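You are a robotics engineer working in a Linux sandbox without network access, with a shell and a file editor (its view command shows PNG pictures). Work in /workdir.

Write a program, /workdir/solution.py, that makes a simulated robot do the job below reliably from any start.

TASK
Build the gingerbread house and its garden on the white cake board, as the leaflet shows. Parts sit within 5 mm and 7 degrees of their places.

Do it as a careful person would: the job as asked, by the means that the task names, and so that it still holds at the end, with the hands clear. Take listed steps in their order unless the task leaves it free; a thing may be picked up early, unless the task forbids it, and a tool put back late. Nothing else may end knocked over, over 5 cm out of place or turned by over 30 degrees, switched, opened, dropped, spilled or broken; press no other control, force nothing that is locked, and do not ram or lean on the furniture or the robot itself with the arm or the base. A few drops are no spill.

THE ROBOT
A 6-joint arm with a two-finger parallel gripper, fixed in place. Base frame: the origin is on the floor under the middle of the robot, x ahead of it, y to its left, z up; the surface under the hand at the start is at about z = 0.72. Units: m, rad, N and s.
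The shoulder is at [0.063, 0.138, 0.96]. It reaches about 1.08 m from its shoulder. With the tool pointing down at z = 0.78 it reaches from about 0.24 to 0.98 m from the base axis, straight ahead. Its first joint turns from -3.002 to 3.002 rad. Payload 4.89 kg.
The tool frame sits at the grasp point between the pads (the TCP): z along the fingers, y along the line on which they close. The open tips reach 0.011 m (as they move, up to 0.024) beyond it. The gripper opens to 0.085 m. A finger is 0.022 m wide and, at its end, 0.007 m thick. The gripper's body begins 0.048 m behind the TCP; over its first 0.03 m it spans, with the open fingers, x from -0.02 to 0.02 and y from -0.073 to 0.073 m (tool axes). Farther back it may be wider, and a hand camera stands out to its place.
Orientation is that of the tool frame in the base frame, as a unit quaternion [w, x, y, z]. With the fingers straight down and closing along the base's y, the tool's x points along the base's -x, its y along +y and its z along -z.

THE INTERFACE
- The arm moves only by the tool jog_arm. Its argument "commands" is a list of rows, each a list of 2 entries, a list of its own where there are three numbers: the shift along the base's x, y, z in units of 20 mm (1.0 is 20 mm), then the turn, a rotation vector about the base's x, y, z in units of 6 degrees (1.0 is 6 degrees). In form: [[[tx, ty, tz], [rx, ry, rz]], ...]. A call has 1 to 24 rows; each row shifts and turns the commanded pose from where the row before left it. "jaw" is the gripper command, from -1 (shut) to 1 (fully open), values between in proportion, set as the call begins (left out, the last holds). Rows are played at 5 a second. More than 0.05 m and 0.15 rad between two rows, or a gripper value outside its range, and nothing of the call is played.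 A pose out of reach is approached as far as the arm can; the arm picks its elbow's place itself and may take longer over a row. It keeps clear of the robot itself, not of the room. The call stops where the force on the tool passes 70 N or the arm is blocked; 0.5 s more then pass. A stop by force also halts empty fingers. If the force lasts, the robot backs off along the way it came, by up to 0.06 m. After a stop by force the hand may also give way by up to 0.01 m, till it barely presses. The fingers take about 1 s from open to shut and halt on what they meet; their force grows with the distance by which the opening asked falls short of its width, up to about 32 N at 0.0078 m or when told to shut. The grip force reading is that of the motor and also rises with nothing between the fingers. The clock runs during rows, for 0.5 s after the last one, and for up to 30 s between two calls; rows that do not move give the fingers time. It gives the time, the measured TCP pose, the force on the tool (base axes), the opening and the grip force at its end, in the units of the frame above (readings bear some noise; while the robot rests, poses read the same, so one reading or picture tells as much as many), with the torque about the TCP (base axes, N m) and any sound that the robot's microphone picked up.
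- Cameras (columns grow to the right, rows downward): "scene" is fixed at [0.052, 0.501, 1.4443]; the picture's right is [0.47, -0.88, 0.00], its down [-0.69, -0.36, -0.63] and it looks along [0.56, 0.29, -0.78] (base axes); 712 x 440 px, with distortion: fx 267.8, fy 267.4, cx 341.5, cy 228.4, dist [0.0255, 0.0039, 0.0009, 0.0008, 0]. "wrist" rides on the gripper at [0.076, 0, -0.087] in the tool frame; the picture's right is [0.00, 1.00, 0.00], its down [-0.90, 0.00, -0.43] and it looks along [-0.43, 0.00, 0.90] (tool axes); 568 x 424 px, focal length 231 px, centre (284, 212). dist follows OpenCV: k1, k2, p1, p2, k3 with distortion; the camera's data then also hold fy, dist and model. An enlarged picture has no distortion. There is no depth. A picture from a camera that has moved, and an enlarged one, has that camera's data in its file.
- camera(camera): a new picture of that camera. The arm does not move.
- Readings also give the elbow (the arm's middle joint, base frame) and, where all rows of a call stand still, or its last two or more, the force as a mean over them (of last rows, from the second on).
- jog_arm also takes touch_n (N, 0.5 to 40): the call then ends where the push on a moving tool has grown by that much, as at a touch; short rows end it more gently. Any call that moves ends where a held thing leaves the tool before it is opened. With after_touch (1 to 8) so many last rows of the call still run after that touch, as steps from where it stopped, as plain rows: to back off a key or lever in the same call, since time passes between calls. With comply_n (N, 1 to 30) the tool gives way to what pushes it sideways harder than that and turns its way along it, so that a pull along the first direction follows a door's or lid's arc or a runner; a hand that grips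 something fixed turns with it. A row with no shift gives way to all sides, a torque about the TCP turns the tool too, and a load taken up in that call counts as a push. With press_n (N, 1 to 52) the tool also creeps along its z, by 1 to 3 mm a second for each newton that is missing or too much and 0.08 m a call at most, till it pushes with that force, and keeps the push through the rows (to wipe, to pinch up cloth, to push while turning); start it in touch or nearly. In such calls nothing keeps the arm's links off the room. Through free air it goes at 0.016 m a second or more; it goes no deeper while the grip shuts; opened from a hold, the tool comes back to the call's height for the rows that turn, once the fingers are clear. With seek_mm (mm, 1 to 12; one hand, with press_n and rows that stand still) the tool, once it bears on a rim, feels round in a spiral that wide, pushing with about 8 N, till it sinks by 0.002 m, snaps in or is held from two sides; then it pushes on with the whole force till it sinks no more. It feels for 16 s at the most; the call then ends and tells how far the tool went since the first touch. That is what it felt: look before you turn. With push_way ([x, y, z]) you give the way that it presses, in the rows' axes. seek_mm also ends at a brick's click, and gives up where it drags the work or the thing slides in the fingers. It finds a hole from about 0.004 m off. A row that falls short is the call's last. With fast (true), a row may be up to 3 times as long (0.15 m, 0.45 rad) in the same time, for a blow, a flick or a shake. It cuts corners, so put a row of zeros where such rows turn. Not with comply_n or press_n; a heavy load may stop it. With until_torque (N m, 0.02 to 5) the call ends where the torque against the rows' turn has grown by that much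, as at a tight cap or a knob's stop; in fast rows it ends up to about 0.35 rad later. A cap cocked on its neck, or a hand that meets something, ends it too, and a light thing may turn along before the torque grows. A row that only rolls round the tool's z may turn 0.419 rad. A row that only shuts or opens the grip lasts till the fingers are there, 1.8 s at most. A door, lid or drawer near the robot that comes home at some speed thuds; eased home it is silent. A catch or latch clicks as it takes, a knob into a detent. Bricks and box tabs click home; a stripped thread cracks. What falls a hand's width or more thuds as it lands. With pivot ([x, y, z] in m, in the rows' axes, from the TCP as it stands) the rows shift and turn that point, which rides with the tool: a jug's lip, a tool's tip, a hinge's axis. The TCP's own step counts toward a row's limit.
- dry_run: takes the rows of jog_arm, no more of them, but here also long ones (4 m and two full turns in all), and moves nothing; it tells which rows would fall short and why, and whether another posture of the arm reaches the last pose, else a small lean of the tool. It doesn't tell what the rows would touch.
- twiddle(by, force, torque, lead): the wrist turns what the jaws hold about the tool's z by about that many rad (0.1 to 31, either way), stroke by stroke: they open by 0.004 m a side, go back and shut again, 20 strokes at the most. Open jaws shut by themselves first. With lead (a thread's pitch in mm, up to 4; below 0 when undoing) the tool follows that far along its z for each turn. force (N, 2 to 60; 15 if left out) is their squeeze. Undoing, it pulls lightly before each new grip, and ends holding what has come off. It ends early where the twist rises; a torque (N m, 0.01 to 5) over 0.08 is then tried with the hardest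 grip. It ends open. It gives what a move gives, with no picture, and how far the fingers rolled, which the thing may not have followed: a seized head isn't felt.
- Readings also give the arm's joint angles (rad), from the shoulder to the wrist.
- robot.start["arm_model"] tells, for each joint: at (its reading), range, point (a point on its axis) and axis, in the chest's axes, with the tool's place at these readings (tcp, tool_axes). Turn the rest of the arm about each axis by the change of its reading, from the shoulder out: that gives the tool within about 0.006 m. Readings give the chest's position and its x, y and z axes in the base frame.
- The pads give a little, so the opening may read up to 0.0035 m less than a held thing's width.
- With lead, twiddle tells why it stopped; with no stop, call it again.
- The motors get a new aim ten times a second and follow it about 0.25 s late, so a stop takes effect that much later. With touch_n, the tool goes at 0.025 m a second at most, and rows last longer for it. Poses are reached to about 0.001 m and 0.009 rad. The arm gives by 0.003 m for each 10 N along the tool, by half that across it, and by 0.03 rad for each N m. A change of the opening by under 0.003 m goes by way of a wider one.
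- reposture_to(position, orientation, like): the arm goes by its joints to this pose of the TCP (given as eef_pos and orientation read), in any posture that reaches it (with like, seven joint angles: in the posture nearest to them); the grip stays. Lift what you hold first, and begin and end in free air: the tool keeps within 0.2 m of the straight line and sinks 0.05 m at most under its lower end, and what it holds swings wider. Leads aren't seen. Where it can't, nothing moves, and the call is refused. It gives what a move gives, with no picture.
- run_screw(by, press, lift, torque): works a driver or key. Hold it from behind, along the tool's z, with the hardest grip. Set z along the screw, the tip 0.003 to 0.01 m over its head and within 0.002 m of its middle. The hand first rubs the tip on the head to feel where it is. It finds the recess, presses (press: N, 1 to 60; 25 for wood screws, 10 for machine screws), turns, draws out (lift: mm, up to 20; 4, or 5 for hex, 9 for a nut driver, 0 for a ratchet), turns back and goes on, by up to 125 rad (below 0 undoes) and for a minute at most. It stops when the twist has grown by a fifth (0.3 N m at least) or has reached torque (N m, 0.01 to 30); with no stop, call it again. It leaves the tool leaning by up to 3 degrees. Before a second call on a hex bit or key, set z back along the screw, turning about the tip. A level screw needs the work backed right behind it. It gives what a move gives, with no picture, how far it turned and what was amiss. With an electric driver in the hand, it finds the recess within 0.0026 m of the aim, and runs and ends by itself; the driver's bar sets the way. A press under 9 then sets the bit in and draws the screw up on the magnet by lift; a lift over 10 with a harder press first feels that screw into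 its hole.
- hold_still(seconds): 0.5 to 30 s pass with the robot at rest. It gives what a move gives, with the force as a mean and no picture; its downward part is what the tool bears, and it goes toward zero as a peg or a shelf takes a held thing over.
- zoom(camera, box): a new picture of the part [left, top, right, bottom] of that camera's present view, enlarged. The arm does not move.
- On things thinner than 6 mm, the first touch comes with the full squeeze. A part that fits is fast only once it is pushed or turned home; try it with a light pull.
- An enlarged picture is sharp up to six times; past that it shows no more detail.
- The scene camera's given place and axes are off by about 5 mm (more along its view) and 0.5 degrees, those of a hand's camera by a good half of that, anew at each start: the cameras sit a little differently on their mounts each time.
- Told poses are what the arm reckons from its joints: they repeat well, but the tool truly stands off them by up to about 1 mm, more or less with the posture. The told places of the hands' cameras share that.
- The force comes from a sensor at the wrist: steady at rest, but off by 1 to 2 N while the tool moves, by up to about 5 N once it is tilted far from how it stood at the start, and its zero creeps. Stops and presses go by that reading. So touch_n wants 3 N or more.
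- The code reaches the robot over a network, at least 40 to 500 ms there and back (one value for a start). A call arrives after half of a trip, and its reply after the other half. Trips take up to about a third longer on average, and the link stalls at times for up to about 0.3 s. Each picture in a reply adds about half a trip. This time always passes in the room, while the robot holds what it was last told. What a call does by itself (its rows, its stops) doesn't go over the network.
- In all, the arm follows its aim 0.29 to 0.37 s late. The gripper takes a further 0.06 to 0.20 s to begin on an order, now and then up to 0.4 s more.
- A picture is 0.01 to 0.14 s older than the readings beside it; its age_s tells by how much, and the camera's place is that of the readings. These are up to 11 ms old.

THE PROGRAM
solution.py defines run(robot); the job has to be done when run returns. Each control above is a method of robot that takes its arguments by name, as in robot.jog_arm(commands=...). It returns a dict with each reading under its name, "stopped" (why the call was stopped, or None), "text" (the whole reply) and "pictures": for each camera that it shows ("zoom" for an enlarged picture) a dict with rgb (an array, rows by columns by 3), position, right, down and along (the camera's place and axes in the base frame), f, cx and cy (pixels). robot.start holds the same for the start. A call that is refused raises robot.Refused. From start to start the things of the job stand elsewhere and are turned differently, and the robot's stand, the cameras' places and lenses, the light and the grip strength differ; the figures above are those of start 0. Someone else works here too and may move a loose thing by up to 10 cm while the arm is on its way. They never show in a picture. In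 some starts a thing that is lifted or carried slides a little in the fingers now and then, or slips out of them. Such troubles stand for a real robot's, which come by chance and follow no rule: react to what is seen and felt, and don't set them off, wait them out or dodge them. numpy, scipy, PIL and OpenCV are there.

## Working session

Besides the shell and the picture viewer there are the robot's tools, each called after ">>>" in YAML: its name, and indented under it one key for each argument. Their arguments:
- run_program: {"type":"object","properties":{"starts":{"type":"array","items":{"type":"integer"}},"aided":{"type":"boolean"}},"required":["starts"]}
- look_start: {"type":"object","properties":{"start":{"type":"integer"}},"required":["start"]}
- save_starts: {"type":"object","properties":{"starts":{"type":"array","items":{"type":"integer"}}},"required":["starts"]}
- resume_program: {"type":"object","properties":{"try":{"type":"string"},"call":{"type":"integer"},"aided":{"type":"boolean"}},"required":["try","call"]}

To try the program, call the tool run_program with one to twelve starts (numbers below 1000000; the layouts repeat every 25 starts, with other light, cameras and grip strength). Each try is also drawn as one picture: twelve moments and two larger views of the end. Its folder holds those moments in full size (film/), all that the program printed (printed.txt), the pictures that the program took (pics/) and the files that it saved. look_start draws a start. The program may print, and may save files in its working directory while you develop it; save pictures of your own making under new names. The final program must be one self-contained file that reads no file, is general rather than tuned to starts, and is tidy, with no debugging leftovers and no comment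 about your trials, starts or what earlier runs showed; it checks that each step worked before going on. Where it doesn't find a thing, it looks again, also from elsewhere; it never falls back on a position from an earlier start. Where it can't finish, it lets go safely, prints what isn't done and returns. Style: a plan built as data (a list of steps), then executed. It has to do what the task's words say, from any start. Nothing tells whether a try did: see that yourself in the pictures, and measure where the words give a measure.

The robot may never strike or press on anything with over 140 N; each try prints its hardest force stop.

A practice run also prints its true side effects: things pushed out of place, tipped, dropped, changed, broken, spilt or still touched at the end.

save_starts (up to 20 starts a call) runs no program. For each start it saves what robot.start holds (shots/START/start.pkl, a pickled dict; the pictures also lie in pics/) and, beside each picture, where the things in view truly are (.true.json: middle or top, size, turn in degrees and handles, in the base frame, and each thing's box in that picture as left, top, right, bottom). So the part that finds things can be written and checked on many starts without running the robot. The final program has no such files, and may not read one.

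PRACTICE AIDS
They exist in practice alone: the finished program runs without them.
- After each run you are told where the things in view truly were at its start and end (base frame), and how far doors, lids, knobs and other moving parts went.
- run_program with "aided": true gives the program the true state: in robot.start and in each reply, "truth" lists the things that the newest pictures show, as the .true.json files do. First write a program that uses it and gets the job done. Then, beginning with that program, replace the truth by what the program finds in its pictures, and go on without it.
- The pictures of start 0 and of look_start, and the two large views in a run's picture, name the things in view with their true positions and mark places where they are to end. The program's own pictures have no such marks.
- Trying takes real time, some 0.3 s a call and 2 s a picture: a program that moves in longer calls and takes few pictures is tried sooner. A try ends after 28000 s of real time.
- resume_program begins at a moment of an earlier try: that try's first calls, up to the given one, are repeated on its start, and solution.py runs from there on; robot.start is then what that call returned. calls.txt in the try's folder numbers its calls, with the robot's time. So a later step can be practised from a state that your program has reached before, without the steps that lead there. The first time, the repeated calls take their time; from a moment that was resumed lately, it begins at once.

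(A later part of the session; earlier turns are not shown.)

View /workdir/pics/m.png

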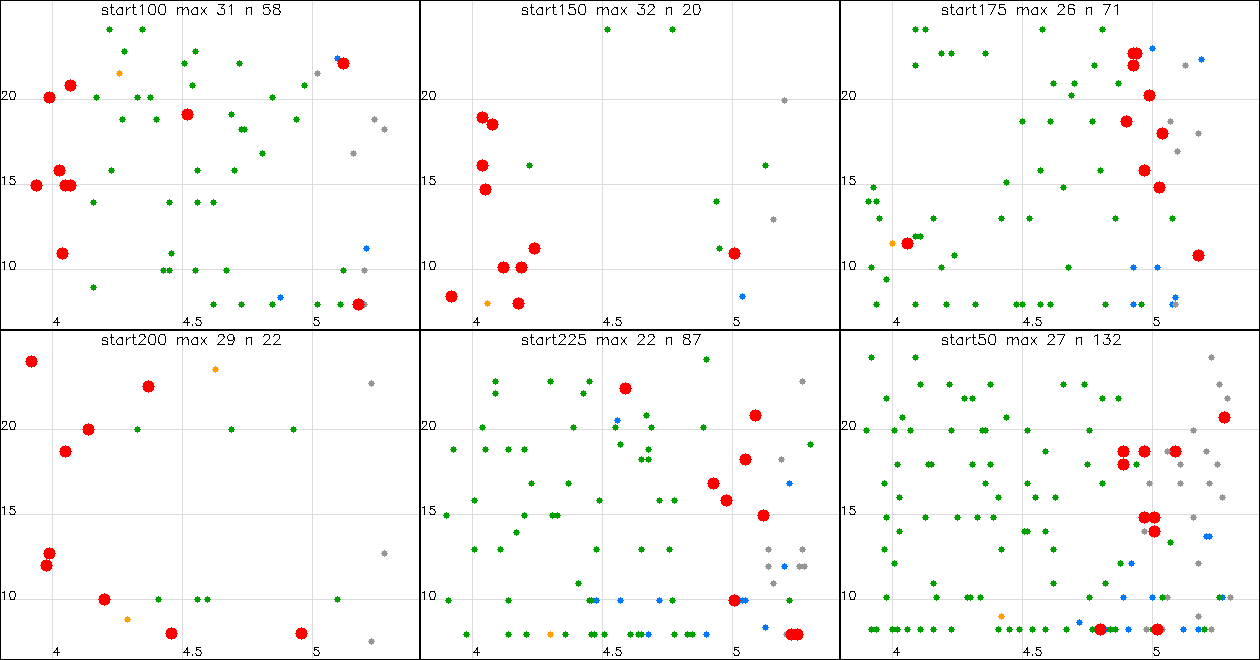

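```bash
cd /workdir && wc -l src/*.py dev/*.py && cat dev/mk.sh && cat src/a_geometry.py src/b_parts.py src/b_robot.py
```

```text
   204 src/a_geometry.py
   104 src/b_parts.py
    81 src/b_robot.py
   298 src/c_vision.py
   101 src/d_arm.py
   179 src/e_scene.py
   278 src/f_find.py
   154 src/g_look.py
   184 src/h_grasp.py
   273 src/i_job.py
  1856 dev/_built.py
    46 dev/base.py
    26 dev/colours.py
    34 dev/dims.py
    48 dev/ev.py
    39 dev/exp1.py
    26 dev/exp2.py
    20 dev/exp3.py
    38 dev/exp4.py
    31 dev/exp5.py
    14 dev/exp6.py
    22 dev/exp7.py
    31 dev/exp8.py
    24 dev/exp9.py
    24 dev/exp_common.py
    24 dev/fake.py
    15 dev/lib.py
    59 dev/meas_board.py
    60 dev/meas_board2.py
   121 dev/spy.py
    20 dev/t1.py
     6 dev/t10.py
    17 dev/t11.py
     5 dev/t12.py
    28 dev/t13.py
    13 dev/t14.py
    11 dev/t15.py
    14 dev/t16.py
    13 dev/t2.py
    11 dev/t3.py
    38 dev/t4.py
     7 dev/t5.py
    17 dev/t6.py
    12 dev/t7.py
    32 dev/t8.py
    15 dev/t9.py
    38 dev/vis.py
  4711 total
#!/bin/bash
# mk.sh exp.py : solution.py = src + experiment
cd /workdir; cat src/*.py "$@" > solution.py; python3 -c "import ast;ast.parse(open('/workdir/solution.py').read())"
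"""Builds the gingerbread house and its garden on the slotted cake board.

The hand camera finds the board and every part by fitting their known shapes to its pictures.
PLAN lists the leaflet's steps; each is planned against a model of the table, carried out and checked.
"""
from contextlib import suppress
from dataclasses import dataclass
from functools import lru_cache
from itertools import combinations, product

import cv2
import numpy as np
from scipy.ndimage import gaussian_filter1d
from scipy.optimize import least_squares
from scipy.spatial import ConvexHull, cKDTree
from scipy.spatial.transform import Rotation

MM = 0.001
DEG = np.pi / 180
UP = np.array([0.0, 0.0, 1.0])


class Trouble(Exception):
    """A move or a look did not go as it should."""


# ---------------------------------------------------------------- poses (4 x 4 matrices)

def frame(axes=None, origin=(0, 0, 0)):
    pose = np.eye(4)
    if axes is not None:
        pose[:3, :3] = axes
    pose[:3, 3] = origin
    return pose


def shift(x, y, z):
    return frame(origin=(x, y, z))


def turn(x, y, z):
    return frame(Rotation.from_rotvec([x, y, z]).as_matrix())


def inverse(pose):
    return frame(pose[:3, :3].T, -pose[:3, :3].T @ pose[:3, 3])


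def carry(pose, points):
    return np.asarray(points) @ pose[:3, :3].T + pose[:3, 3]


def moved(pose, by):
    return shift(*by) @ pose


def nudged(pose, step):
    """The pose after a shift and a turn (six numbers) in its own axes."""
    return pose @ shift(*step[:3]) @ turn(*step[3:])


def offset(start, end):
    """The step that nudges start to end."""
    between = inverse(start) @ end
    return np.r_[between[:3, 3], Rotation.from_matrix(between[:3, :3]).as_rotvec()]


def unit(vectors):
    return vectors / np.maximum(np.linalg.norm(vectors, axis=-1, keepdims=True), 1e-12)


def angle_between(a, b):
    return float(np.arccos(np.clip(unit(a) @ unit(b), -1, 1)))


def heading(vector):
    return float(np.arctan2(vector[1], vector[0]))


def level(angle):
    return np.array([np.cos(angle), np.sin(angle), 0.0])


def wrapped(angle):
    return (angle + np.pi) % (2 * np.pi) - np.pi


def swing(a, b):
    """The smallest turn that takes direction a to direction b."""
    return turn(*(unit(np.cross(a, b)) * angle_between(a, b)))


def scattered(points, count):
    """So many of the points, as far from each other as may be."""
    chosen, gaps = [], np.linalg.norm(points - points.mean(0), axis=1)
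    for _ in range(min(count, len(points))):
        chosen.append(gaps.argmax())
        reach = np.linalg.norm(points - points[chosen[-1]], axis=1)
        gaps = np.minimum(gaps, reach) if len(chosen) > 1 else reach
    return points[chosen]


# ---------------------------------------------------------------- solids

class Solid:
    """A closed surface through a stack of rings, all of one colour."""

    def __init__(self, rings, colour):
        rings = np.asarray(rings, float) * MM
        axis = unit(rings[-1].mean(0) - rings[0].mean(0))
        if np.cross(rings[0], np.roll(rings[0], -1, 0)).sum(0) @ axis < 0:
            rings = rings[:, ::-1]
        count, around = rings.shape[:2]
        index = np.arange(count * around).reshape(count, around)
        after = np.roll(index, -1, 1)
        self.colour, self.points, self.caps = colour, rings.reshape(-1, 3), (index[0], index[-1])
        self.quads = np.stack([index[:-1], after[:-1], after[1:], index[1:]], -1).reshape(-1, 4)
        corners = self.points[self.quads]
        sides = unit(np.cross(corners[:, 2] - corners[:, 0], corners[:, 3] - corners[:, 1]))
        self.normals = np.vstack([sides, -axis, axis])
        self.middles = np.vstack([corners.mean(1), rings[0].mean(0), rings[-1].mean(0)])
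        faces = np.vstack([np.full(around, len(sides)), index[:-1], np.full(around, len(sides) + 1)])
        along_rings = np.stack([index, after, faces[1:], faces[:-1]], -1)
        across_rings = np.stack([index[1:], index[:-1], index[:-1], np.roll(index[:-1], 1, 1)], -1)
        self.edges = np.vstack([along_rings.reshape(-1, 4), across_rings.reshape(-1, 4)])

    def facing(self, eye):
        return np.einsum("ij,ij->i", self.normals, eye - self.middles) > 0

    def rim(self, eye):
        """The ends of the edges that part the seen side from the hidden one, all in one sense."""
        seen = self.facing(eye)
        left, right = seen[self.edges[:, 2]], seen[self.edges[:, 3]]
        ends = np.where(left[:, None], self.edges[:, :2], self.edges[:, 1::-1])[left != right]
        return self.points[ends[:, 0]], self.points[ends[:, 1]]

    def paint(self, mask, pixels, eye):
        seen = self.facing(eye)
        fixed = np.round(np.clip(pixels - 0.5, -4000, 4000) * 16).astype(np.int32)
        for quad in self.quads[seen[:-2]]:
            cv2.fillConvexPoly(mask, fixed[quad], 1, shift=4)
        for cap, shown in zip(self.caps, seen[-2:]):
            if shown:
                cv2.fillPoly(mask, [fixed[cap]], 1, shift=4)

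    def cloud(self, gap):
        """Points all over the surface, about gap apart."""
        def ticks(length):
            return np.linspace(0, 1, int(length / gap) + 2)

        points = []
        for a, b, c, d in self.points[self.quads]:
            s, t = ticks(np.linalg.norm(b - a))[:, None, None], ticks(np.linalg.norm(d - a))[None, :, None]
            points.append(((a + s * (b - a)) * (1 - t) + (d + s * (c - d)) * t).reshape(-1, 3))
        flat = np.argsort(abs(self.normals[-1]))[:2]
        for cap in self.caps:
            ring = self.points[cap]
            low, high = ring.min(0), ring.max(0)
            grid = np.stack(np.meshgrid(*[np.arange(a, b + 1e-9, gap) for a, b in zip(low, high)]), -1).reshape(-1, 3)
            contour = (ring[:, flat] / MM).astype(np.float32)
            points.append(grid[[cv2.pointPolygonTest(contour, tuple(p[flat] / MM), False) >= 0 for p in grid]])
        points = np.vstack(points)
        return points[np.unique(np.round(points / (0.6 * gap)), axis=0, return_index=True)[1]]


def inset(outline, by):
    """A polygon drawn in by so much on every side."""
    along = unit(np.roll(outline, -1, 0) - outline)
    inward = along[:, ::-1] * [-1, 1] * np.sign(cv2.contourArea(outline.astype(np.float32), True))
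    before = np.roll(inward, 1, 0)
    return outline + by * (inward + before) / np.maximum(1 + (inward * before).sum(1), 0.6)[:, None]


def slab(outline, low, high, colour, bevel=0.0):
    """An outline in x and y, from z = low to high (mm)."""
    outline = np.asarray(outline, float)
    layers = [(bevel, low), (0, low + bevel), (0, high - bevel), (bevel, high)] if bevel else [(0, low), (0, high)]
    return Solid([np.c_[inset(outline, by), np.full(len(outline), z)] for by, z in layers], colour)


def upright(half_outline, thickness, colour, bevel=0.5):
    """A symmetric outline in x and z, given by its right half from the bottom up, so thick in y (mm)."""
    outline = list(half_outline) + [(-x, z) for x, z in reversed(half_outline) if x]
    flat = slab(outline, -thickness / 2, thickness / 2, colour, bevel)
    return Solid(flat.points.reshape(-1, len(outline), 3)[..., [0, 2, 1]] / MM, colour)


def circle(radius, at=(0, 0), corners=24):
    angles = np.arange(corners) * 2 * np.pi / corners
    return np.c_[np.cos(angles), np.sin(angles)] * radius + at


def rectangle(length, width, at=(0, 0), corner=0.0):
    signs = np.array([(1, 1), (-1, 1), (-1, -1), (1, -1)])
    middles = signs * (length / 2 - corner, width / 2 - corner) + at
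    if not corner:
        return middles
    arcs = np.tile(circle(corner, corners=16), (2, 1))
    return np.vstack([middle + arcs[4 * k:4 * k + 5] for k, middle in enumerate(middles)])


def lathe(profile, colour, at=(0, 0)):
    """A round solid from (radius, z) pairs (mm)."""
    return Solid([np.c_[circle(radius, at), np.full(24, z)] for radius, z in profile], colour)


# ---------------------------------------------------------------- the kit (mm)

BOARD_THICK, TRAY_THICK, RAIL_HIGH = 18 * MM, 9 * MM, 9 * MM
SLOT_DEEP, SLOT_WIDE, WELL_DEEP = 14, 6.65, 5
PITCH = 40 * DEG
RIDGE = 105 - SLOT_DEEP

SLOTS = ([rectangle(100.7, SLOT_WIDE, (0, y)) for y in (-8, 78)]
         + [rectangle(SLOT_WIDE, 70.7, (x, 35)) for x in (-47, 47)]
         + [rectangle(26.7, SLOT_WIDE, (x, -30)) for x in (-106, 106)]
         + [rectangle(60.7, SLOT_WIDE, (x, -92)) for x in (-85, 85)])
HOLES = [circle(2.96, (x, 75), 12) for x in (-112, 112)]
WELLS = [circle(9.77, (x, y), 16) for x in (-22, 22) for y in (-50, -88)]
BOARD_EDGE = rectangle(280, 220, corner=20)
TRAY_EDGE = rectangle(260, 280, corner=16)
RACK_GROOVES, MAT_GROOVES = [(236, 0, y) for y in (-110, -45, 30, 105)], [(144, -46, 105)]     # length, x, y


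def rails(grooves):
    return [slab(rectangle(length, 6, (x, y + side)), 0, RAIL_HIGH / MM, None)
            for length, x, y in grooves for side in (-6.75, 6.75)]


def down_the_middle(grooves, gap):
    """Points along grooves, in metres."""
    return np.array([(x + along, y, 0) for length, x, y in grooves for along in np.arange(15 - length / 2, length / 2 - 14, gap)]) * MM


@dataclass(eq=False)
class Shape:
    """A kind of thing. Its origin is the middle of its underside; boards have theirs on top."""
    name: str
    solids: list
    flat: bool = False      # a biscuit that stands in a slot
    round: bool = False     # the same all round its z

    def __post_init__(self):
        self.colour = self.solids[0].colour
        self.corners = np.vstack([solid.points for solid in self.solids])
        self.high = self.corners[:, 2].max()
        self.middle = (self.corners.min(0) + self.corners.max(0)) / 2
        self.body = (self.solids[0].points.min(0) + self.solids[0].points.max(0)) / 2
        self.radius = np.linalg.norm(self.corners - self.middle, axis=1).max()
        self.clouds = [solid.cloud(3 * MM if np.ptp(solid.points, axis=0).max() < 0.25 else 0.03) for solid in self.solids]
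        self.cloud = np.vstack(self.clouds)
        self.sketch = scattered(self.cloud, 120)


def biscuit(name, colour, half_outline):
    return Shape(name, [upright(half_outline, 6, colour)], flat=True)


def gumdrop(colour):
    profile = [(7.8, 0), (8.9, 1.3), (8.9, 12.5), (7.7, 15.9), (5.8, 18.7), (0.5, 20)]
    return Shape(colour + " gumdrop", [lathe(profile, colour)], round=True)


GABLE = biscuit("gable", "brown", [(50, 0), (50, 38.2), (57.9, 44.8), (69.2, 58.3), (63.7, 63.1), (57.5, 56.7),
                                    (0, 105)])
WALL = biscuit("wall", "brown", [(35, 0), (35, 14), (39, 14), (39, 60)])
FENCE = biscuit("fence", "brown", [(30, 0), (30, 37.1), (22.5, 44), (15, 37.1), (7.5, 44), (0, 37.1)])
FOOT = biscuit("tree foot", "green", [(13, 0), (13, 20.5), (24.7, 20.5), (12.7, 38.5), (19.7, 38.5), (9.7, 55.5),
                                      (13.5, 55.5), (8, 67), (3.4, 67), (3.4, 43.2)])
TIP = biscuit("tree tip", "green", [(0, 29.3), (3.4, 29.3), (3.4, 0), (13, 0), (13, 6.2), (25, 6.2), (12.7, 24.5),
                                    (19.7, 24.5), (9.8, 41.5), (14.7, 41.5), (5.8, 59.5), (8.7, 59.5), (0, 75)])
ROOF = Shape("roof", [slab(rectangle(74, 120), 0, 6, "brown", 0.6),
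                      lathe([(9, 6), (9, 17), (7.5, 19)], "red")])
CHIMNEY = Shape("chimney", [upright([(0, 12.8), (16.9, 0), (16.9, 39)], 22.3, "brown", 0.3),
                            slab(rectangle(33.9, 22.4), 39, 43.2, "white", 0.6)])
BALL, BALL_AT = 11, 61
LOLLIPOP = Shape("lollipop", [lathe([(BALL * np.sin(a), BALL_AT - BALL * np.cos(a))
                                     for a in np.linspace(0.2, 3.1, 13)], "pink"),
                              lathe([(2, 0), (2.5, 0.5), (2.5, 49.4)], "white")], round=True)
GUMDROPS = {colour: gumdrop(colour) for colour in ("red", "yellow", "orange", "purple")}
KIT = {GABLE: 2, WALL: 2, ROOF: 2, CHIMNEY: 1, LOLLIPOP: 2, FOOT: 2, TIP: 2, FENCE: 2, **dict.fromkeys(GUMDROPS.values(), 1)}

BOARD = Shape("cake board", [slab(BOARD_EDGE, -BOARD_THICK / MM, 0, "white")])
RACK = Shape("cream board", [slab(TRAY_EDGE, -TRAY_THICK / MM, 0, "white")] + rails(RACK_GROOVES))
MAT = Shape("pink board", [slab(TRAY_EDGE, -TRAY_THICK / MM, 0, "mat")] + rails(MAT_GROOVES)
            + [lathe([(8.5, 0), (8.5, 16)], None, (x, 105)) for x in (58, 111)])
GROOVES = {RACK: RACK_GROOVES, MAT: MAT_GROOVES}
LEAFLET = Shape("leaflet", [upright([(210, 0), (210, 297)], 4, "white", 0)])
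LEAFLET_LEAN = 26 * DEG

# The ways in which each part can rest: how it is tipped from upright, and the angle after which a turn repeats it.
ON_FACE, ON_SIDE, ON_HEAD = turn(np.pi / 2, 0, 0), turn(0, np.pi / 2, 0), turn(np.pi, 0, 0)
RESTS = {shape: [(np.eye(4), np.pi), (ON_FACE, 2 * np.pi)] for shape in (GABLE, WALL, FOOT, TIP, FENCE)}
RESTS[ROOF] = [(np.eye(4), np.pi)]
RESTS[CHIMNEY] = [(np.eye(4), np.pi), (ON_FACE, 2 * np.pi), (ON_SIDE, 2 * np.pi), (ON_HEAD, np.pi)]
RESTS[LOLLIPOP] = [(turn(0, np.arccos((BALL - 2.5) / BALL_AT), 0), 2 * np.pi)]
RESTS.update({shape: [(np.eye(4), 0), (ON_SIDE, 2 * np.pi)] for shape in GUMDROPS.values()})


def resting(shape, tipped):
    """The pose of a shape that lies so on z = 0, with the middle of its coloured body over the origin."""
    middle = carry(tipped, shape.body)
    return shift(-middle[0], -middle[1], -carry(tipped, shape.corners)[:, 2].min()) @ tipped


def spins(shape):
    """The turns that leave a shape as it was."""
    return [turn(0, 0, angle) for angle in np.arange(0, 360, 15 if shape.round else 180) * DEG]


# ---------------------------------------------------------------- the robot's shape

CAMERA = frame(Rotation.from_matrix(np.array([[0, -0.9026, -0.4305], [1, 0, 0], [0, -0.4305, 0.9026]])).as_matrix(),
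               (0.0765, 0, -0.0866))
WIDE_FOCAL, WIDE_SIZE = 231.1, np.array([568, 424])
POINT_DOWN = frame(np.diag([-1.0, 1.0, -1.0]))
FULL_OPENING = 85 * MM


def tip_reach(opening):
    """How far the fingertips stand beyond the TCP; they swing forward as they shut."""
    return np.sqrt((57.5 * MM) ** 2 - (opening / 2 - 5.5 * MM) ** 2) - 33 * MM


@lru_cache(maxsize=64)
def gripper_balls(opening):
    """Balls (x, y, z, radius in the tool's frame) that fill out the fingers, their links and the palm."""
    half, tip = opening / 2 / MM, tip_reach(opening) / MM
    lever = 0.8 * (1 - opening / FULL_OPENING)
    pivot, knuckle = (half + 7.7, tip - 44.5), (half + 25.7, tip - 51)
    crank = (30.6 + 31.7 * np.cos(lever - 0.12), -83.5 + 31.7 * np.sin(lever - 0.12))
    links = [((half + 3.75, tip - 3.75), (half + 3.75, tip - 34), 11, 3.75),
             ((half + 10.5, tip - 15), (half + 11, tip - 42), 8, 3.75),
             (pivot, knuckle, 15, 6), (pivot, (13.2, -77.5), 19.5, 6.5), (knuckle, crank, 15, 6),
             (crank, (30.6, -83.5), 15, 7), ((28, -78), (0, -78), 30, 12)]
    balls = []
    for start, end, wide, radius in links:
        for y, z in np.linspace(start, end, int(np.linalg.norm(np.subtract(end, start)) / radius / 1.2) + 2):
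            for x in np.linspace(radius - wide, wide - radius, int((wide - radius) / radius / 0.65) + 2):
                balls += [(x, y, z, radius), (x, -y, z, radius)]
    return np.array(balls) * MM


@lru_cache(maxsize=64)
def hand_balls(opening):
    """The gripper's balls, with the fingertips' corners, the camera and the wrist."""
    corners = [(x * 11 * MM, y * (opening / 2 + out), tip_reach(opening), 0)
               for x in (-1, 1) for y in (-1, 1) for out in (0, 7 * MM)]
    body = [(83, 0, -100, 33), (52, 0, -112, 24), (0, 0, -102, 43), (0, 0, -130, 43), (0, 0, -165, 48),
            (0, 0, -205, 50), (0, 0, -245, 55), (0, 0, -275, 50)]
    return np.vstack([gripper_balls(opening), corners, np.array(body) * MM])


AXIS, SHOULDER_HIGH = np.array([0.06, 0.0, 0.0]), 0.96
UPPER_ARM, FOREARM, SIDEWAYS, WRIST, HAND = 0.425, 0.392, 0.134, 0.1, 0.2421
JOINT_RANGE = np.array([(-2.9, 2.9), (-1.6, 1.9), (0.25, 2.6), (-1.05, 4.6), (0.5, 2.64), (-2.93, 2.93)])


def skeleton(joints):
    """The tool's pose at six joint angles, and the chain of joints from the shoulder to the hand."""
    base, shoulder, elbow, pitch, yaw, roll = joints
    ahead, side = level(base), level(base + np.pi / 2)
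    chain = [AXIS + SHOULDER_HIGH * UP]
    for length, lean in ((UPPER_ARM, shoulder), (FOREARM, shoulder + elbow)):
        chain.append(chain[-1] + length * (np.sin(lean) * ahead + np.cos(lean) * UP))
    droop = shoulder + elbow - pitch
    link = np.cos(droop) * ahead - np.sin(droop) * UP
    chain += [chain[-1] + SIDEWAYS * side, chain[-1] + SIDEWAYS * side + WRIST * link]
    z = np.cos(yaw) * side + np.sin(yaw) * np.cross(side, link)
    x = -np.cos(roll) * link - np.sin(roll) * np.cross(z, link)
    return frame(np.column_stack([x, np.cross(z, x), z]), chain[-1] + HAND * z), np.array(chain)


def joints_for(tool):
    """The six joint angles that reach a pose with the elbow up, or None."""
    x, z = tool[:3, 0], tool[:3, 2]
    hub = tool[:3, 3] - HAND * z - AXIS - SHOULDER_HIGH * UP
    out = np.hypot(*hub[:2])
    if out < 2 * SIDEWAYS:
        return None
    base = heading(hub) - np.arcsin(SIDEWAYS / out)
    ahead, side = level(base), level(base + np.pi / 2)
    link = unit(np.cross(z, side))
    far, high = (hub - WRIST * link) @ ahead, hub[2] - WRIST * link[2]
    elbow = np.arccos(np.clip((far ** 2 + high ** 2 - UPPER_ARM ** 2 - FOREARM ** 2) / (2 * UPPER_ARM * FOREARM), -1, 1))
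    shoulder = np.arctan2(far, high) - np.arctan2(FOREARM * np.sin(elbow), UPPER_ARM + FOREARM * np.cos(elbow))
    joints = np.array([base, shoulder, elbow, shoulder + elbow - np.arctan2(-link[2], link @ ahead),
                       np.arccos(np.clip(z @ side, -1, 1)), np.arctan2(np.cross(x, link) @ z, -link @ x)])
    return joints if ((joints > JOINT_RANGE[:, 0]) & (joints < JOINT_RANGE[:, 1])).all() else None
```

```bash
cd /workdir && cat src/c_vision.py src/d_arm.py
```

```text
# ---------------------------------------------------------------- pictures

# Where each material lies in the plane of log(red / green), log(blue / green), with the cake board at 0, 0.
TINTS = {
    "brown": [(0.27, -0.21), (0.62, -0.21), (1.15, -0.6), (1.0, -1.1), (0.66, -0.93)],
    "green": [(-0.1, -0.22), (-0.5, -0.1), (-1.4, -0.6), (-0.8, -1.4), (0.0, -0.8)],
    "red": [(0.72, 0.04), (2.6, 0.35), (2.6, -0.9), (1.2, -0.5), (0.72, -0.22)],
    "pink": [(0.56, 0.07), (1.6, 0.22), (1.6, 0.9), (0.5, 0.33)],
    "purple": [(0.05, 0.3), (0.38, 0.28), (1.3, 1.0), (0.5, 1.7)],
    "orange": [(0.45, -0.8), (0.68, -0.72), (1.3, -1.1), (1.3, -2.6), (0.55, -2.6)],
    "yellow": [(0.0, -0.7), (0.3, -0.75), (0.44, -0.95), (0.54, -2.6), (0.0, -2.6)],
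    "mat": [(0.12, 0.14), (0.12, -0.05), (0.35, -0.19), (0.55, -0.15), (0.52, 0.2)],
}
TINT_STEP, TINT_CELLS = 0.01, 600


def tint_table(polygon):
    """How far inside the polygon each tint lies; below 0 outside."""
    inside = np.zeros((TINT_CELLS, TINT_CELLS), np.uint8)
    cv2.fillPoly(inside, [np.round(np.array(polygon) / TINT_STEP + TINT_CELLS / 2).astype(np.int32)], 1)
    depth = cv2.distanceTransform(inside, cv2.DIST_L2, 3) - cv2.distanceTransform(1 - inside, cv2.DIST_L2, 3)
    return depth * TINT_STEP


TINT_TABLES = {name: tint_table(polygon) for name, polygon in TINTS.items()}


def tint_of(rgb):
    logs = np.log(np.maximum(rgb, 0) + 3)
    return logs[..., [0, 2]] - logs[..., 1:2]


def softly(values, width):
    return 0.5 + 0.5 * np.tanh(values / width)


class Lens:
    """What has been learnt about the hand camera: its told mount on the tool, its true seat on that, its white."""

    def __init__(self):
        self.mount, self.seat, self.sightings = CAMERA, np.eye(4), 0
        self.white = np.array([-0.1, 0.1])

    def note_mount(self, mount):
        self.sightings += 1
        self.mount = nudged(self.mount, offset(self.mount, mount) / self.sightings)

    def kinship(self, rgb, colour):
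        """How far inside a material's range of tints each colour lies."""
        cells = np.clip((tint_of(rgb) - self.white) / TINT_STEP + TINT_CELLS / 2 + 0.5, 0, TINT_CELLS - 1).astype(int)
        return TINT_TABLES[colour][cells[..., 1], cells[..., 0]]


class View:
    """One picture of the hand camera."""

    def __init__(self, picture, lens, opening):
        self.lens, self.f, self.centre = lens, picture["f"], np.array([picture["cx"], picture["cy"]])
        axes = np.column_stack([picture[name] for name in ("right", "down", "along")])
        self.told = frame(Rotation.from_matrix(axes).as_matrix(), picture["position"])
        self.rgb = picture["rgb"].astype(np.float32)
        self.size = np.array(self.rgb.shape[1::-1])
        self.hand = self.hand_mask(opening)

    @property
    def pose(self):
        return self.told @ self.lens.seat

    @property
    def tool(self):
        return self.told @ inverse(self.lens.mount)

    def pixels(self, seen):
        return self.centre + self.f * seen[..., :2] / np.maximum(seen[..., 2:], 5 * MM)

    def project(self, points):
        return self.pixels(carry(inverse(self.pose), points))

    def scale(self, point):
        """Pixels to the metre at that point."""
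        return self.f / max(carry(inverse(self.pose), point)[2], 0.02)

    def rays(self, pixels):
        return np.concatenate([(pixels - self.centre) / self.f, np.ones(np.shape(pixels)[:-1] + (1,))], -1) @ self.pose[:3, :3].T

    def on_plane(self, pixels, z):
        rays, eye = self.rays(pixels), self.pose[:3, 3]
        return eye + rays * (z - eye[2]) / np.minimum(rays[..., 2:], -0.02)

    def blank(self):
        return np.zeros(self.rgb.shape[:2], np.uint8)

    def hand_mask(self, opening):
        mask = self.blank()
        balls = gripper_balls(opening)
        seen = carry(inverse(self.lens.mount @ self.lens.seat), balls[:, :3])
        angles = np.arange(8) * np.pi / 4
        for middle, radius in zip(seen, balls[:, 3] * 1.15 + 0.7 * MM):
            if middle[2] > radius + 10 * MM:
                side = unit(np.cross(middle, [0, 1, 0]))
                ring = np.outer(np.cos(angles), side) + np.outer(np.sin(angles), unit(np.cross(middle, side)))
                cv2.fillConvexPoly(mask, np.clip(self.pixels(middle + radius * ring), -4000, 4000).astype(np.int32), 1)
        return mask

    def read(self, image, pixels, outside=0):
        """The image's values at a grid of pixel places."""
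        places = (pixels - 0.5).astype(np.float32)
        return cv2.remap(image, places[..., 0], places[..., 1], cv2.INTER_LINEAR, borderValue=outside)

    def at(self, mask, pixels, outside=1):
        inside = ((pixels >= 0) & (pixels < self.size)).all(-1)
        cells = np.clip(pixels, 0, self.size - 1).astype(int)
        return np.where(inside, mask[cells[..., 1], cells[..., 0]], outside)

    def holds(self, point):
        return carry(inverse(self.pose), point)[2] > 0.03 and self.at(self.blank(), self.project(point)) == 0

    def shows(self, colour, scale):
        """How surely each pixel has that colour, bridging lines of icing. Pale, white and dark are matters of degree."""
        smooth = cv2.GaussianBlur(self.rgb, (0, 0), max(0.7, 0.4 * MM * scale))
        if colour == "pale":
            return np.clip(1 + (tint_of(smooth)[..., 1] - self.lens.white[1]) / 0.8, 0, 1).astype(np.float32)
        if colour == "white":
            light = np.log(smooth[..., 1] + smooth[..., 2] + 10)
            return 0.5 + 0.6 * (light - np.median(light[self.hand == 0]))
        bridge = np.ones((2 * int((7 if colour == "dark" else 2.5) * MM * scale) + 3,) * 2, np.uint8)
        if colour == "dark":
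            light = np.log(smooth.mean(2) + 5)
            return np.clip(cv2.morphologyEx(light, cv2.MORPH_BLACKHAT, bridge) / 0.5, 0, 1)
        likeness = softly(self.lens.kinship(smooth, colour), 0.055).astype(np.float32)
        if colour == "brown":
            likeness *= np.clip((tint_of(smooth)[..., 0] - self.lens.white[0]) / 0.55, 0, 1.1) ** 1.5
        return cv2.morphologyEx(likeness, cv2.MORPH_CLOSE, bridge) if colour in ("brown", "green") else likeness

    def silhouette(self, solids, pose, mask=None):
        mask = self.blank() if mask is None else mask
        local = inverse(self.pose) @ pose
        for solid in solids:
            seen = carry(local, solid.points)
            if seen[:, 2].min() > 10 * MM:
                solid.paint(mask, self.pixels(seen), inverse(local)[:3, 3])
        return mask


# ---------------------------------------------------------------- fitting shapes to pictures

@dataclass
class Marks:
    """Points of a shape's outline, and where a picture has that outline."""
    view: View
    points: np.ndarray
    normals: np.ndarray
    found: np.ndarray
    weights: np.ndarray

    def errors(self, pose):
        return ((self.view.project(carry(pose, self.points)) - self.found) * self.normals).sum(1)


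def spread(view, pose, starts, ends, gap=5.0):
    """Points along edges, a few pixels apart, with their pixels and the edges' normals in the picture."""
    run = view.project(carry(pose, ends)) - view.project(carry(pose, starts))
    length = np.minimum(np.linalg.norm(run, axis=1), 2000)
    counts = np.where(length > 0.7, np.maximum(length // gap, 1), 0).astype(int)
    edge = np.repeat(np.arange(len(counts)), counts)
    share = (np.arange(len(edge)) - (np.cumsum(counts) - counts)[edge] + 0.5) / counts[edge]
    points = starts[edge] + share[:, None] * (ends - starts)[edge]
    return points, view.project(carry(pose, points)), unit(run[edge][:, ::-1] * [-1, 1])


def find_edges(view, points, pixels, normals, reach, judge):
    """Along each normal, the sharpest step that judge(inside, outside) takes for the one sought."""
    if not len(points):
        return Marks(view, points, normals, pixels, np.zeros(0))
    side = 5
    steps = 0.5 * np.arange(-int(2 * reach) - 2 * side, int(2 * reach) + 2 * side + 1)
    places = pixels[:, None] + normals[:, None] * steps[None, :, None]
    across = normals[:, None, ::-1] * [-1, 1]
    profile = sum(view.read(view.rgb, places + k * across) for k in (-1.0, 0.0, 1.0)) / 3
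    smooth = gaussian_filter1d(profile, 1.6, axis=1)
    trust = judge(smooth[:, :-2 * side], smooth[:, 2 * side:])
    slope = np.linalg.norm(gaussian_filter1d(profile, 1.6, axis=1, order=1), axis=2)[:, side:-side]
    steps = steps[side:-side]
    peaks = (slope >= np.roll(slope, 1, 1)) & (slope > np.roll(slope, -1, 1)) & (abs(steps) <= reach)
    contrast = slope / (smooth[:, side:-side].mean(2) + 10)
    score = peaks * trust * np.sqrt(contrast) * (1 - 0.5 * (steps / (reach + side)) ** 2)
    row, best = np.arange(len(points)), np.clip(score.argmax(1), 1, len(steps) - 2)
    before, top, after = slope[row, best - 1], slope[row, best], slope[row, best + 1]
    place = steps[best] + 0.25 * np.clip((before - after) / np.minimum(before - 2 * top + after, -1e-6), -1, 1)
    weights = (score[row, best] > 0) * trust[row, best] * np.clip(contrast[row, best] / 0.015, 0, 1)
    return Marks(view, points, normals, pixels + normals * place[:, None], weights * (weights > 0.15))


def colour_judge(lens, colour):
    """A measure of whether an edge has that colour inside and another outside."""
    def judge(inside, outside):
        if colour == "white":
            greyer = np.linalg.norm(tint_of(outside) - lens.white, axis=-1) - np.linalg.norm(tint_of(inside) - lens.white, axis=-1)
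            return np.maximum(np.clip(greyer / 0.12, 0, 1), darker_inside(outside, inside))
        within, without = lens.kinship(inside, colour), lens.kinship(outside, colour)
        apart = (np.minimum(within, 0.07) - without) / 0.1
        if colour == "brown":
            apart = np.maximum(apart, (tint_of(inside) - tint_of(outside))[..., 0] / 0.15 - 0.3)
        return np.clip(apart, 0, 1) * softly(within + 0.08, 0.04)
    return judge


def darker_inside(inside, outside):
    return np.clip((np.log((outside.mean(-1) + 5) / (inside.mean(-1) + 5)) - 0.03) / 0.1, 0, 1)


def unhidden(view, hidden, pixels, normals):
    margin = ((pixels > 4) & (pixels < view.size - 4)).all(1)
    return margin & ~np.any([view.at(hidden, pixels + k * normals) for k in (-3, 0, 3)], 0)


def outline_marks(view, solids, pose, reach, hidden, floor=-np.inf):
    """Marks on the outlines of solids, but for what is hidden or lower than floor."""
    eye, marks = carry(inverse(pose), view.pose[:3, 3]), []
    whole, trimmings = view.silhouette(solids, pose), view.silhouette(solids[1:], pose)
    for solid in (solid for solid in solids if solid.colour):
        points, pixels, normals = spread(view, pose, *solid.rim(eye))
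        own = trimmings if solid.colour == "red" and len(solids) > 1 else whole
        keep = unhidden(view, hidden, pixels, normals) & (view.at(own, pixels + 2 * normals) == 0)
        keep &= carry(pose, points)[:, 2] > floor
        if solid is solids[0]:
            keep &= view.at(trimmings, pixels - 2 * normals) == 0
        marks.append(find_edges(view, points[keep], pixels[keep], normals[keep], reach,
                                colour_judge(view.lens, solid.colour)))
    return marks


def board_marks(view, pose, reach, hidden):
    """Marks on the rims of the cake board's slots, holes and wells."""
    rims = [np.c_[rim, np.zeros(len(rim))] * MM for rim in SLOTS + HOLES + WELLS]
    points, pixels, normals = spread(view, pose, np.vstack(rims), np.vstack([np.roll(rim, -1, 0) for rim in rims]))
    keep = unhidden(view, hidden, pixels, normals)
    return [find_edges(view, points[keep], pixels[keep], normals[keep], reach, darker_inside)]


@dataclass
class Fit:
    pose: np.ndarray
    share: float        # of the outline that should show, how much was found in place
    count: int          # outline points found in place
    doubt: np.ndarray   # what the pictures leave open, as slack is given

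    def good(self, share=0.5, count=15):
        return self.share >= share and self.count >= count


def fit(pose, views, marker, slack, reaches, about):
    """Moves a pose till the marks of marker(view, pose, reach in pixels) lie on its outline.

    slack says how far it is likely to be off, in shifts and turns in the axes of about; reaches (m) narrow the search.
    """
    start, step, weight = pose, np.zeros(6), 1 / np.asarray(slack, float) ** 2
    axes, marks, normal = about[:3, :3], [], np.diag(weight)
    scales = {view: view.scale(about[:3, 3]) for view in views}
    for reach in reaches:
        marks = [m for view in views for m in marker(view, pose, float(np.clip(reach * scales[view], 2, 45)))]
        for _ in range(4):
            normal, pull = np.diag(weight), -weight * step
            for m in marks:
                camera, world = m.view.pose, carry(pose, m.points)
                seen = carry(inverse(camera), world)
                slope = np.c_[m.normals, -(m.normals * seen[:, :2]).sum(1) / seen[:, 2]] * m.view.f / seen[:, 2:]
                slope = slope @ camera[:3, :3].T
                rows = np.c_[slope @ axes, np.cross(world - carry(about, step[:3]), slope) @ axes]
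                errors, width = m.errors(pose), max(0.7, reach * scales[m.view] / 3)
                trust = m.weights / (1 + (errors / width) ** 2) ** 2 / (4 + width ** 2)
                normal = normal + rows.T @ (rows * trust[:, None])
                pull = pull - rows.T @ (errors * trust)
            step = step + np.linalg.solve(normal, pull)
            pose = nudged(about, step) @ inverse(about) @ start
    close = [(m.weights > 0) & (abs(m.errors(pose)) < max(1.2, 0.45 * MM * scales[m.view])) for m in marks]
    close = np.concatenate(close + [np.zeros(0, bool)])
    return Fit(pose, close.sum() / max(len(close), 1), int(close.sum()), np.sqrt(np.diag(np.linalg.inv(normal))))


def slack_of(shifts, turns):
    """Six slacks from millimetres and degrees."""
    return np.r_[np.broadcast_to(shifts, 3) * MM, np.broadcast_to(turns, 3) * DEG]


def fit_shape(shape, pose, views, slack, reaches, hidden=None, floor=-np.inf, about=None):
    def marker(view, trial, reach):
        return outline_marks(view, shape.solids, trial, reach, hidden[view] if hidden else view.hand, floor)
    about = frame(origin=carry(pose, shape.middle)) if about is None else about
    return fit(pose, views, marker, slack, np.array(reaches) * MM, about)


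def fit_board(pose, views, slack, reaches, hidden=None):
    def marker(view, trial, reach):
        return board_marks(view, trial, reach, hidden[view] if hidden else view.hand)
    return fit(pose, views, marker, slack, np.array(reaches) * MM, pose)


# ---------------------------------------------------------------- moving

def step_between(start, end):
    """The shift and the turn from one pose to another, in the base's axes."""
    return np.r_[end[:3, 3] - start[:3, 3], Rotation.from_matrix(end[:3, :3] @ start[:3, :3].T).as_rotvec()]


def stepped(pose, step):
    return frame(turn(*step[3:])[:3, :3] @ pose[:3, :3], pose[:3, 3] + step[:3])


def line(start, end, stride=0.04, twist=0.12):
    """Poses on the straight way, the start left out."""
    step = step_between(start, end)
    count = int(max(np.linalg.norm(step[:3]) / stride, np.linalg.norm(step[3:]) / twist) * 0.999) + 1
    return [stepped(start, step * k / count) for k in range(1, count + 1)]


def sweep(start, end, stride=0.04, twist=0.12):
    """Poses on the way that turns all joints evenly, the start left out."""
    first, last = joints_for(start), joints_for(end)
    if first is None or last is None:
        return line(start, end, stride, twist)
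    count = len(line(start, end, stride, twist))
    while True:
        poses = [skeleton(joints)[0] for joints in np.linspace(first, last, count + 1)]
        steps = np.array([step_between(a, b) for a, b in zip(poses, poses[1:])])
        over = max(np.linalg.norm(steps[:, :3], axis=1).max() / stride, np.linalg.norm(steps[:, 3:], axis=1).max() / twist)
        if over <= 1:
            return poses[1:]
        count = int(count * over) + 1


class Arm:
    """The robot, with the pose that it was last told to take (aim) and its last readings."""

    def __init__(self, robot):
        self.robot, self.lens = robot, Lens()
        self.note(robot.start)
        self.aim = self.pose

    def note(self, reply):
        w, x, y, z = reply["orientation"]
        self.pose = frame(Rotation.from_quat([x, y, z, w]).as_matrix(), reply["eef_pos"])
        self.opening, self.squeeze, self.reply = reply["opening"], reply["finger_force"], reply
        self.force, self.stopped = np.array(reply.get("mean force", reply["contact_force"])), reply["stopped"]

    def follow(self, poses, **options):
        """Goes through the poses; returns why it stopped short, or None."""
        for first in range(0, len(poses), 24):
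            way = [self.aim] + poses[first:first + 24]
            steps = [step_between(a, b) for a, b in zip(way, way[1:])]
            rows = [[(step[:3] / 0.02).tolist(), (step[3:] / (6 * DEG)).tolist()] for step in steps]
            self.note(self.robot.jog_arm(commands=rows, **options))
            if self.stopped:
                self.aim = self.nearest_on(way) if "row's line" in self.stopped else self.pose
                return self.stopped
            self.aim = way[-1]
        return None

    def nearest_on(self, way):
        poses = [pose for a, b in zip(way, way[1:]) for pose in [a] + line(a, b, 0.1 * MM)]
        return min(poses, key=lambda pose: np.linalg.norm(pose[:3, 3] - self.pose[:3, 3]))

    def go(self, pose, stride=0.04, twist=0.12, **options):
        return self.follow(line(self.aim, pose, stride, twist), **options)

    def trim(self):
        """At rest in free air: takes up a part of what lies between the aim and the measured pose."""
        self.aim = stepped(self.aim, 0.3 * step_between(self.aim, self.pose))

    def grip(self, opening):
        self.follow([self.aim], jaw=jaw_for(opening))

    def picture(self, points=None, margin=1.15):
        """A picture, enlarged so that it just holds those points."""
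        if points is None:
            picture = self.robot.camera(camera="wrist")["pictures"]["wrist"]
        else:
            seen = carry(inverse(self.pose @ self.lens.mount @ self.lens.seat), points)
            pixels = np.clip(WIDE_SIZE / 2 + WIDE_FOCAL * seen[:, :2] / np.maximum(seen[:, 2:], 0.01), 0, WIDE_SIZE)
            half = WIDE_SIZE / 2 * np.clip((np.ptp(pixels, axis=0) / WIDE_SIZE).max() * margin, 1 / 6, 0.999)
            middle = np.clip((pixels.min(0) + pixels.max(0)) / 2, half + 0.01, WIDE_SIZE - half - 0.01)
            picture = self.robot.zoom(camera="wrist", box=np.r_[middle - half, middle + half].tolist())["pictures"]["zoom"]
        view = View(picture, self.lens, self.opening)
        self.lens.note_mount(inverse(self.pose) @ view.told)
        self.pose = view.tool
        return view


def jaw_for(opening):
    return float(np.clip(2 * opening / FULL_OPENING - 1, -1, 1))


def looking(target, distance, bearing, dip):
    """The tool's pose at which the camera looks at a point, along that bearing and so far below the horizon."""
    along = np.cos(dip) * level(bearing) - np.sin(dip) * UP
    right = level(bearing + np.pi / 2)
    return frame(np.column_stack([right, np.cross(along, right), along]), target - distance * along) @ inverse(CAMERA)
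```

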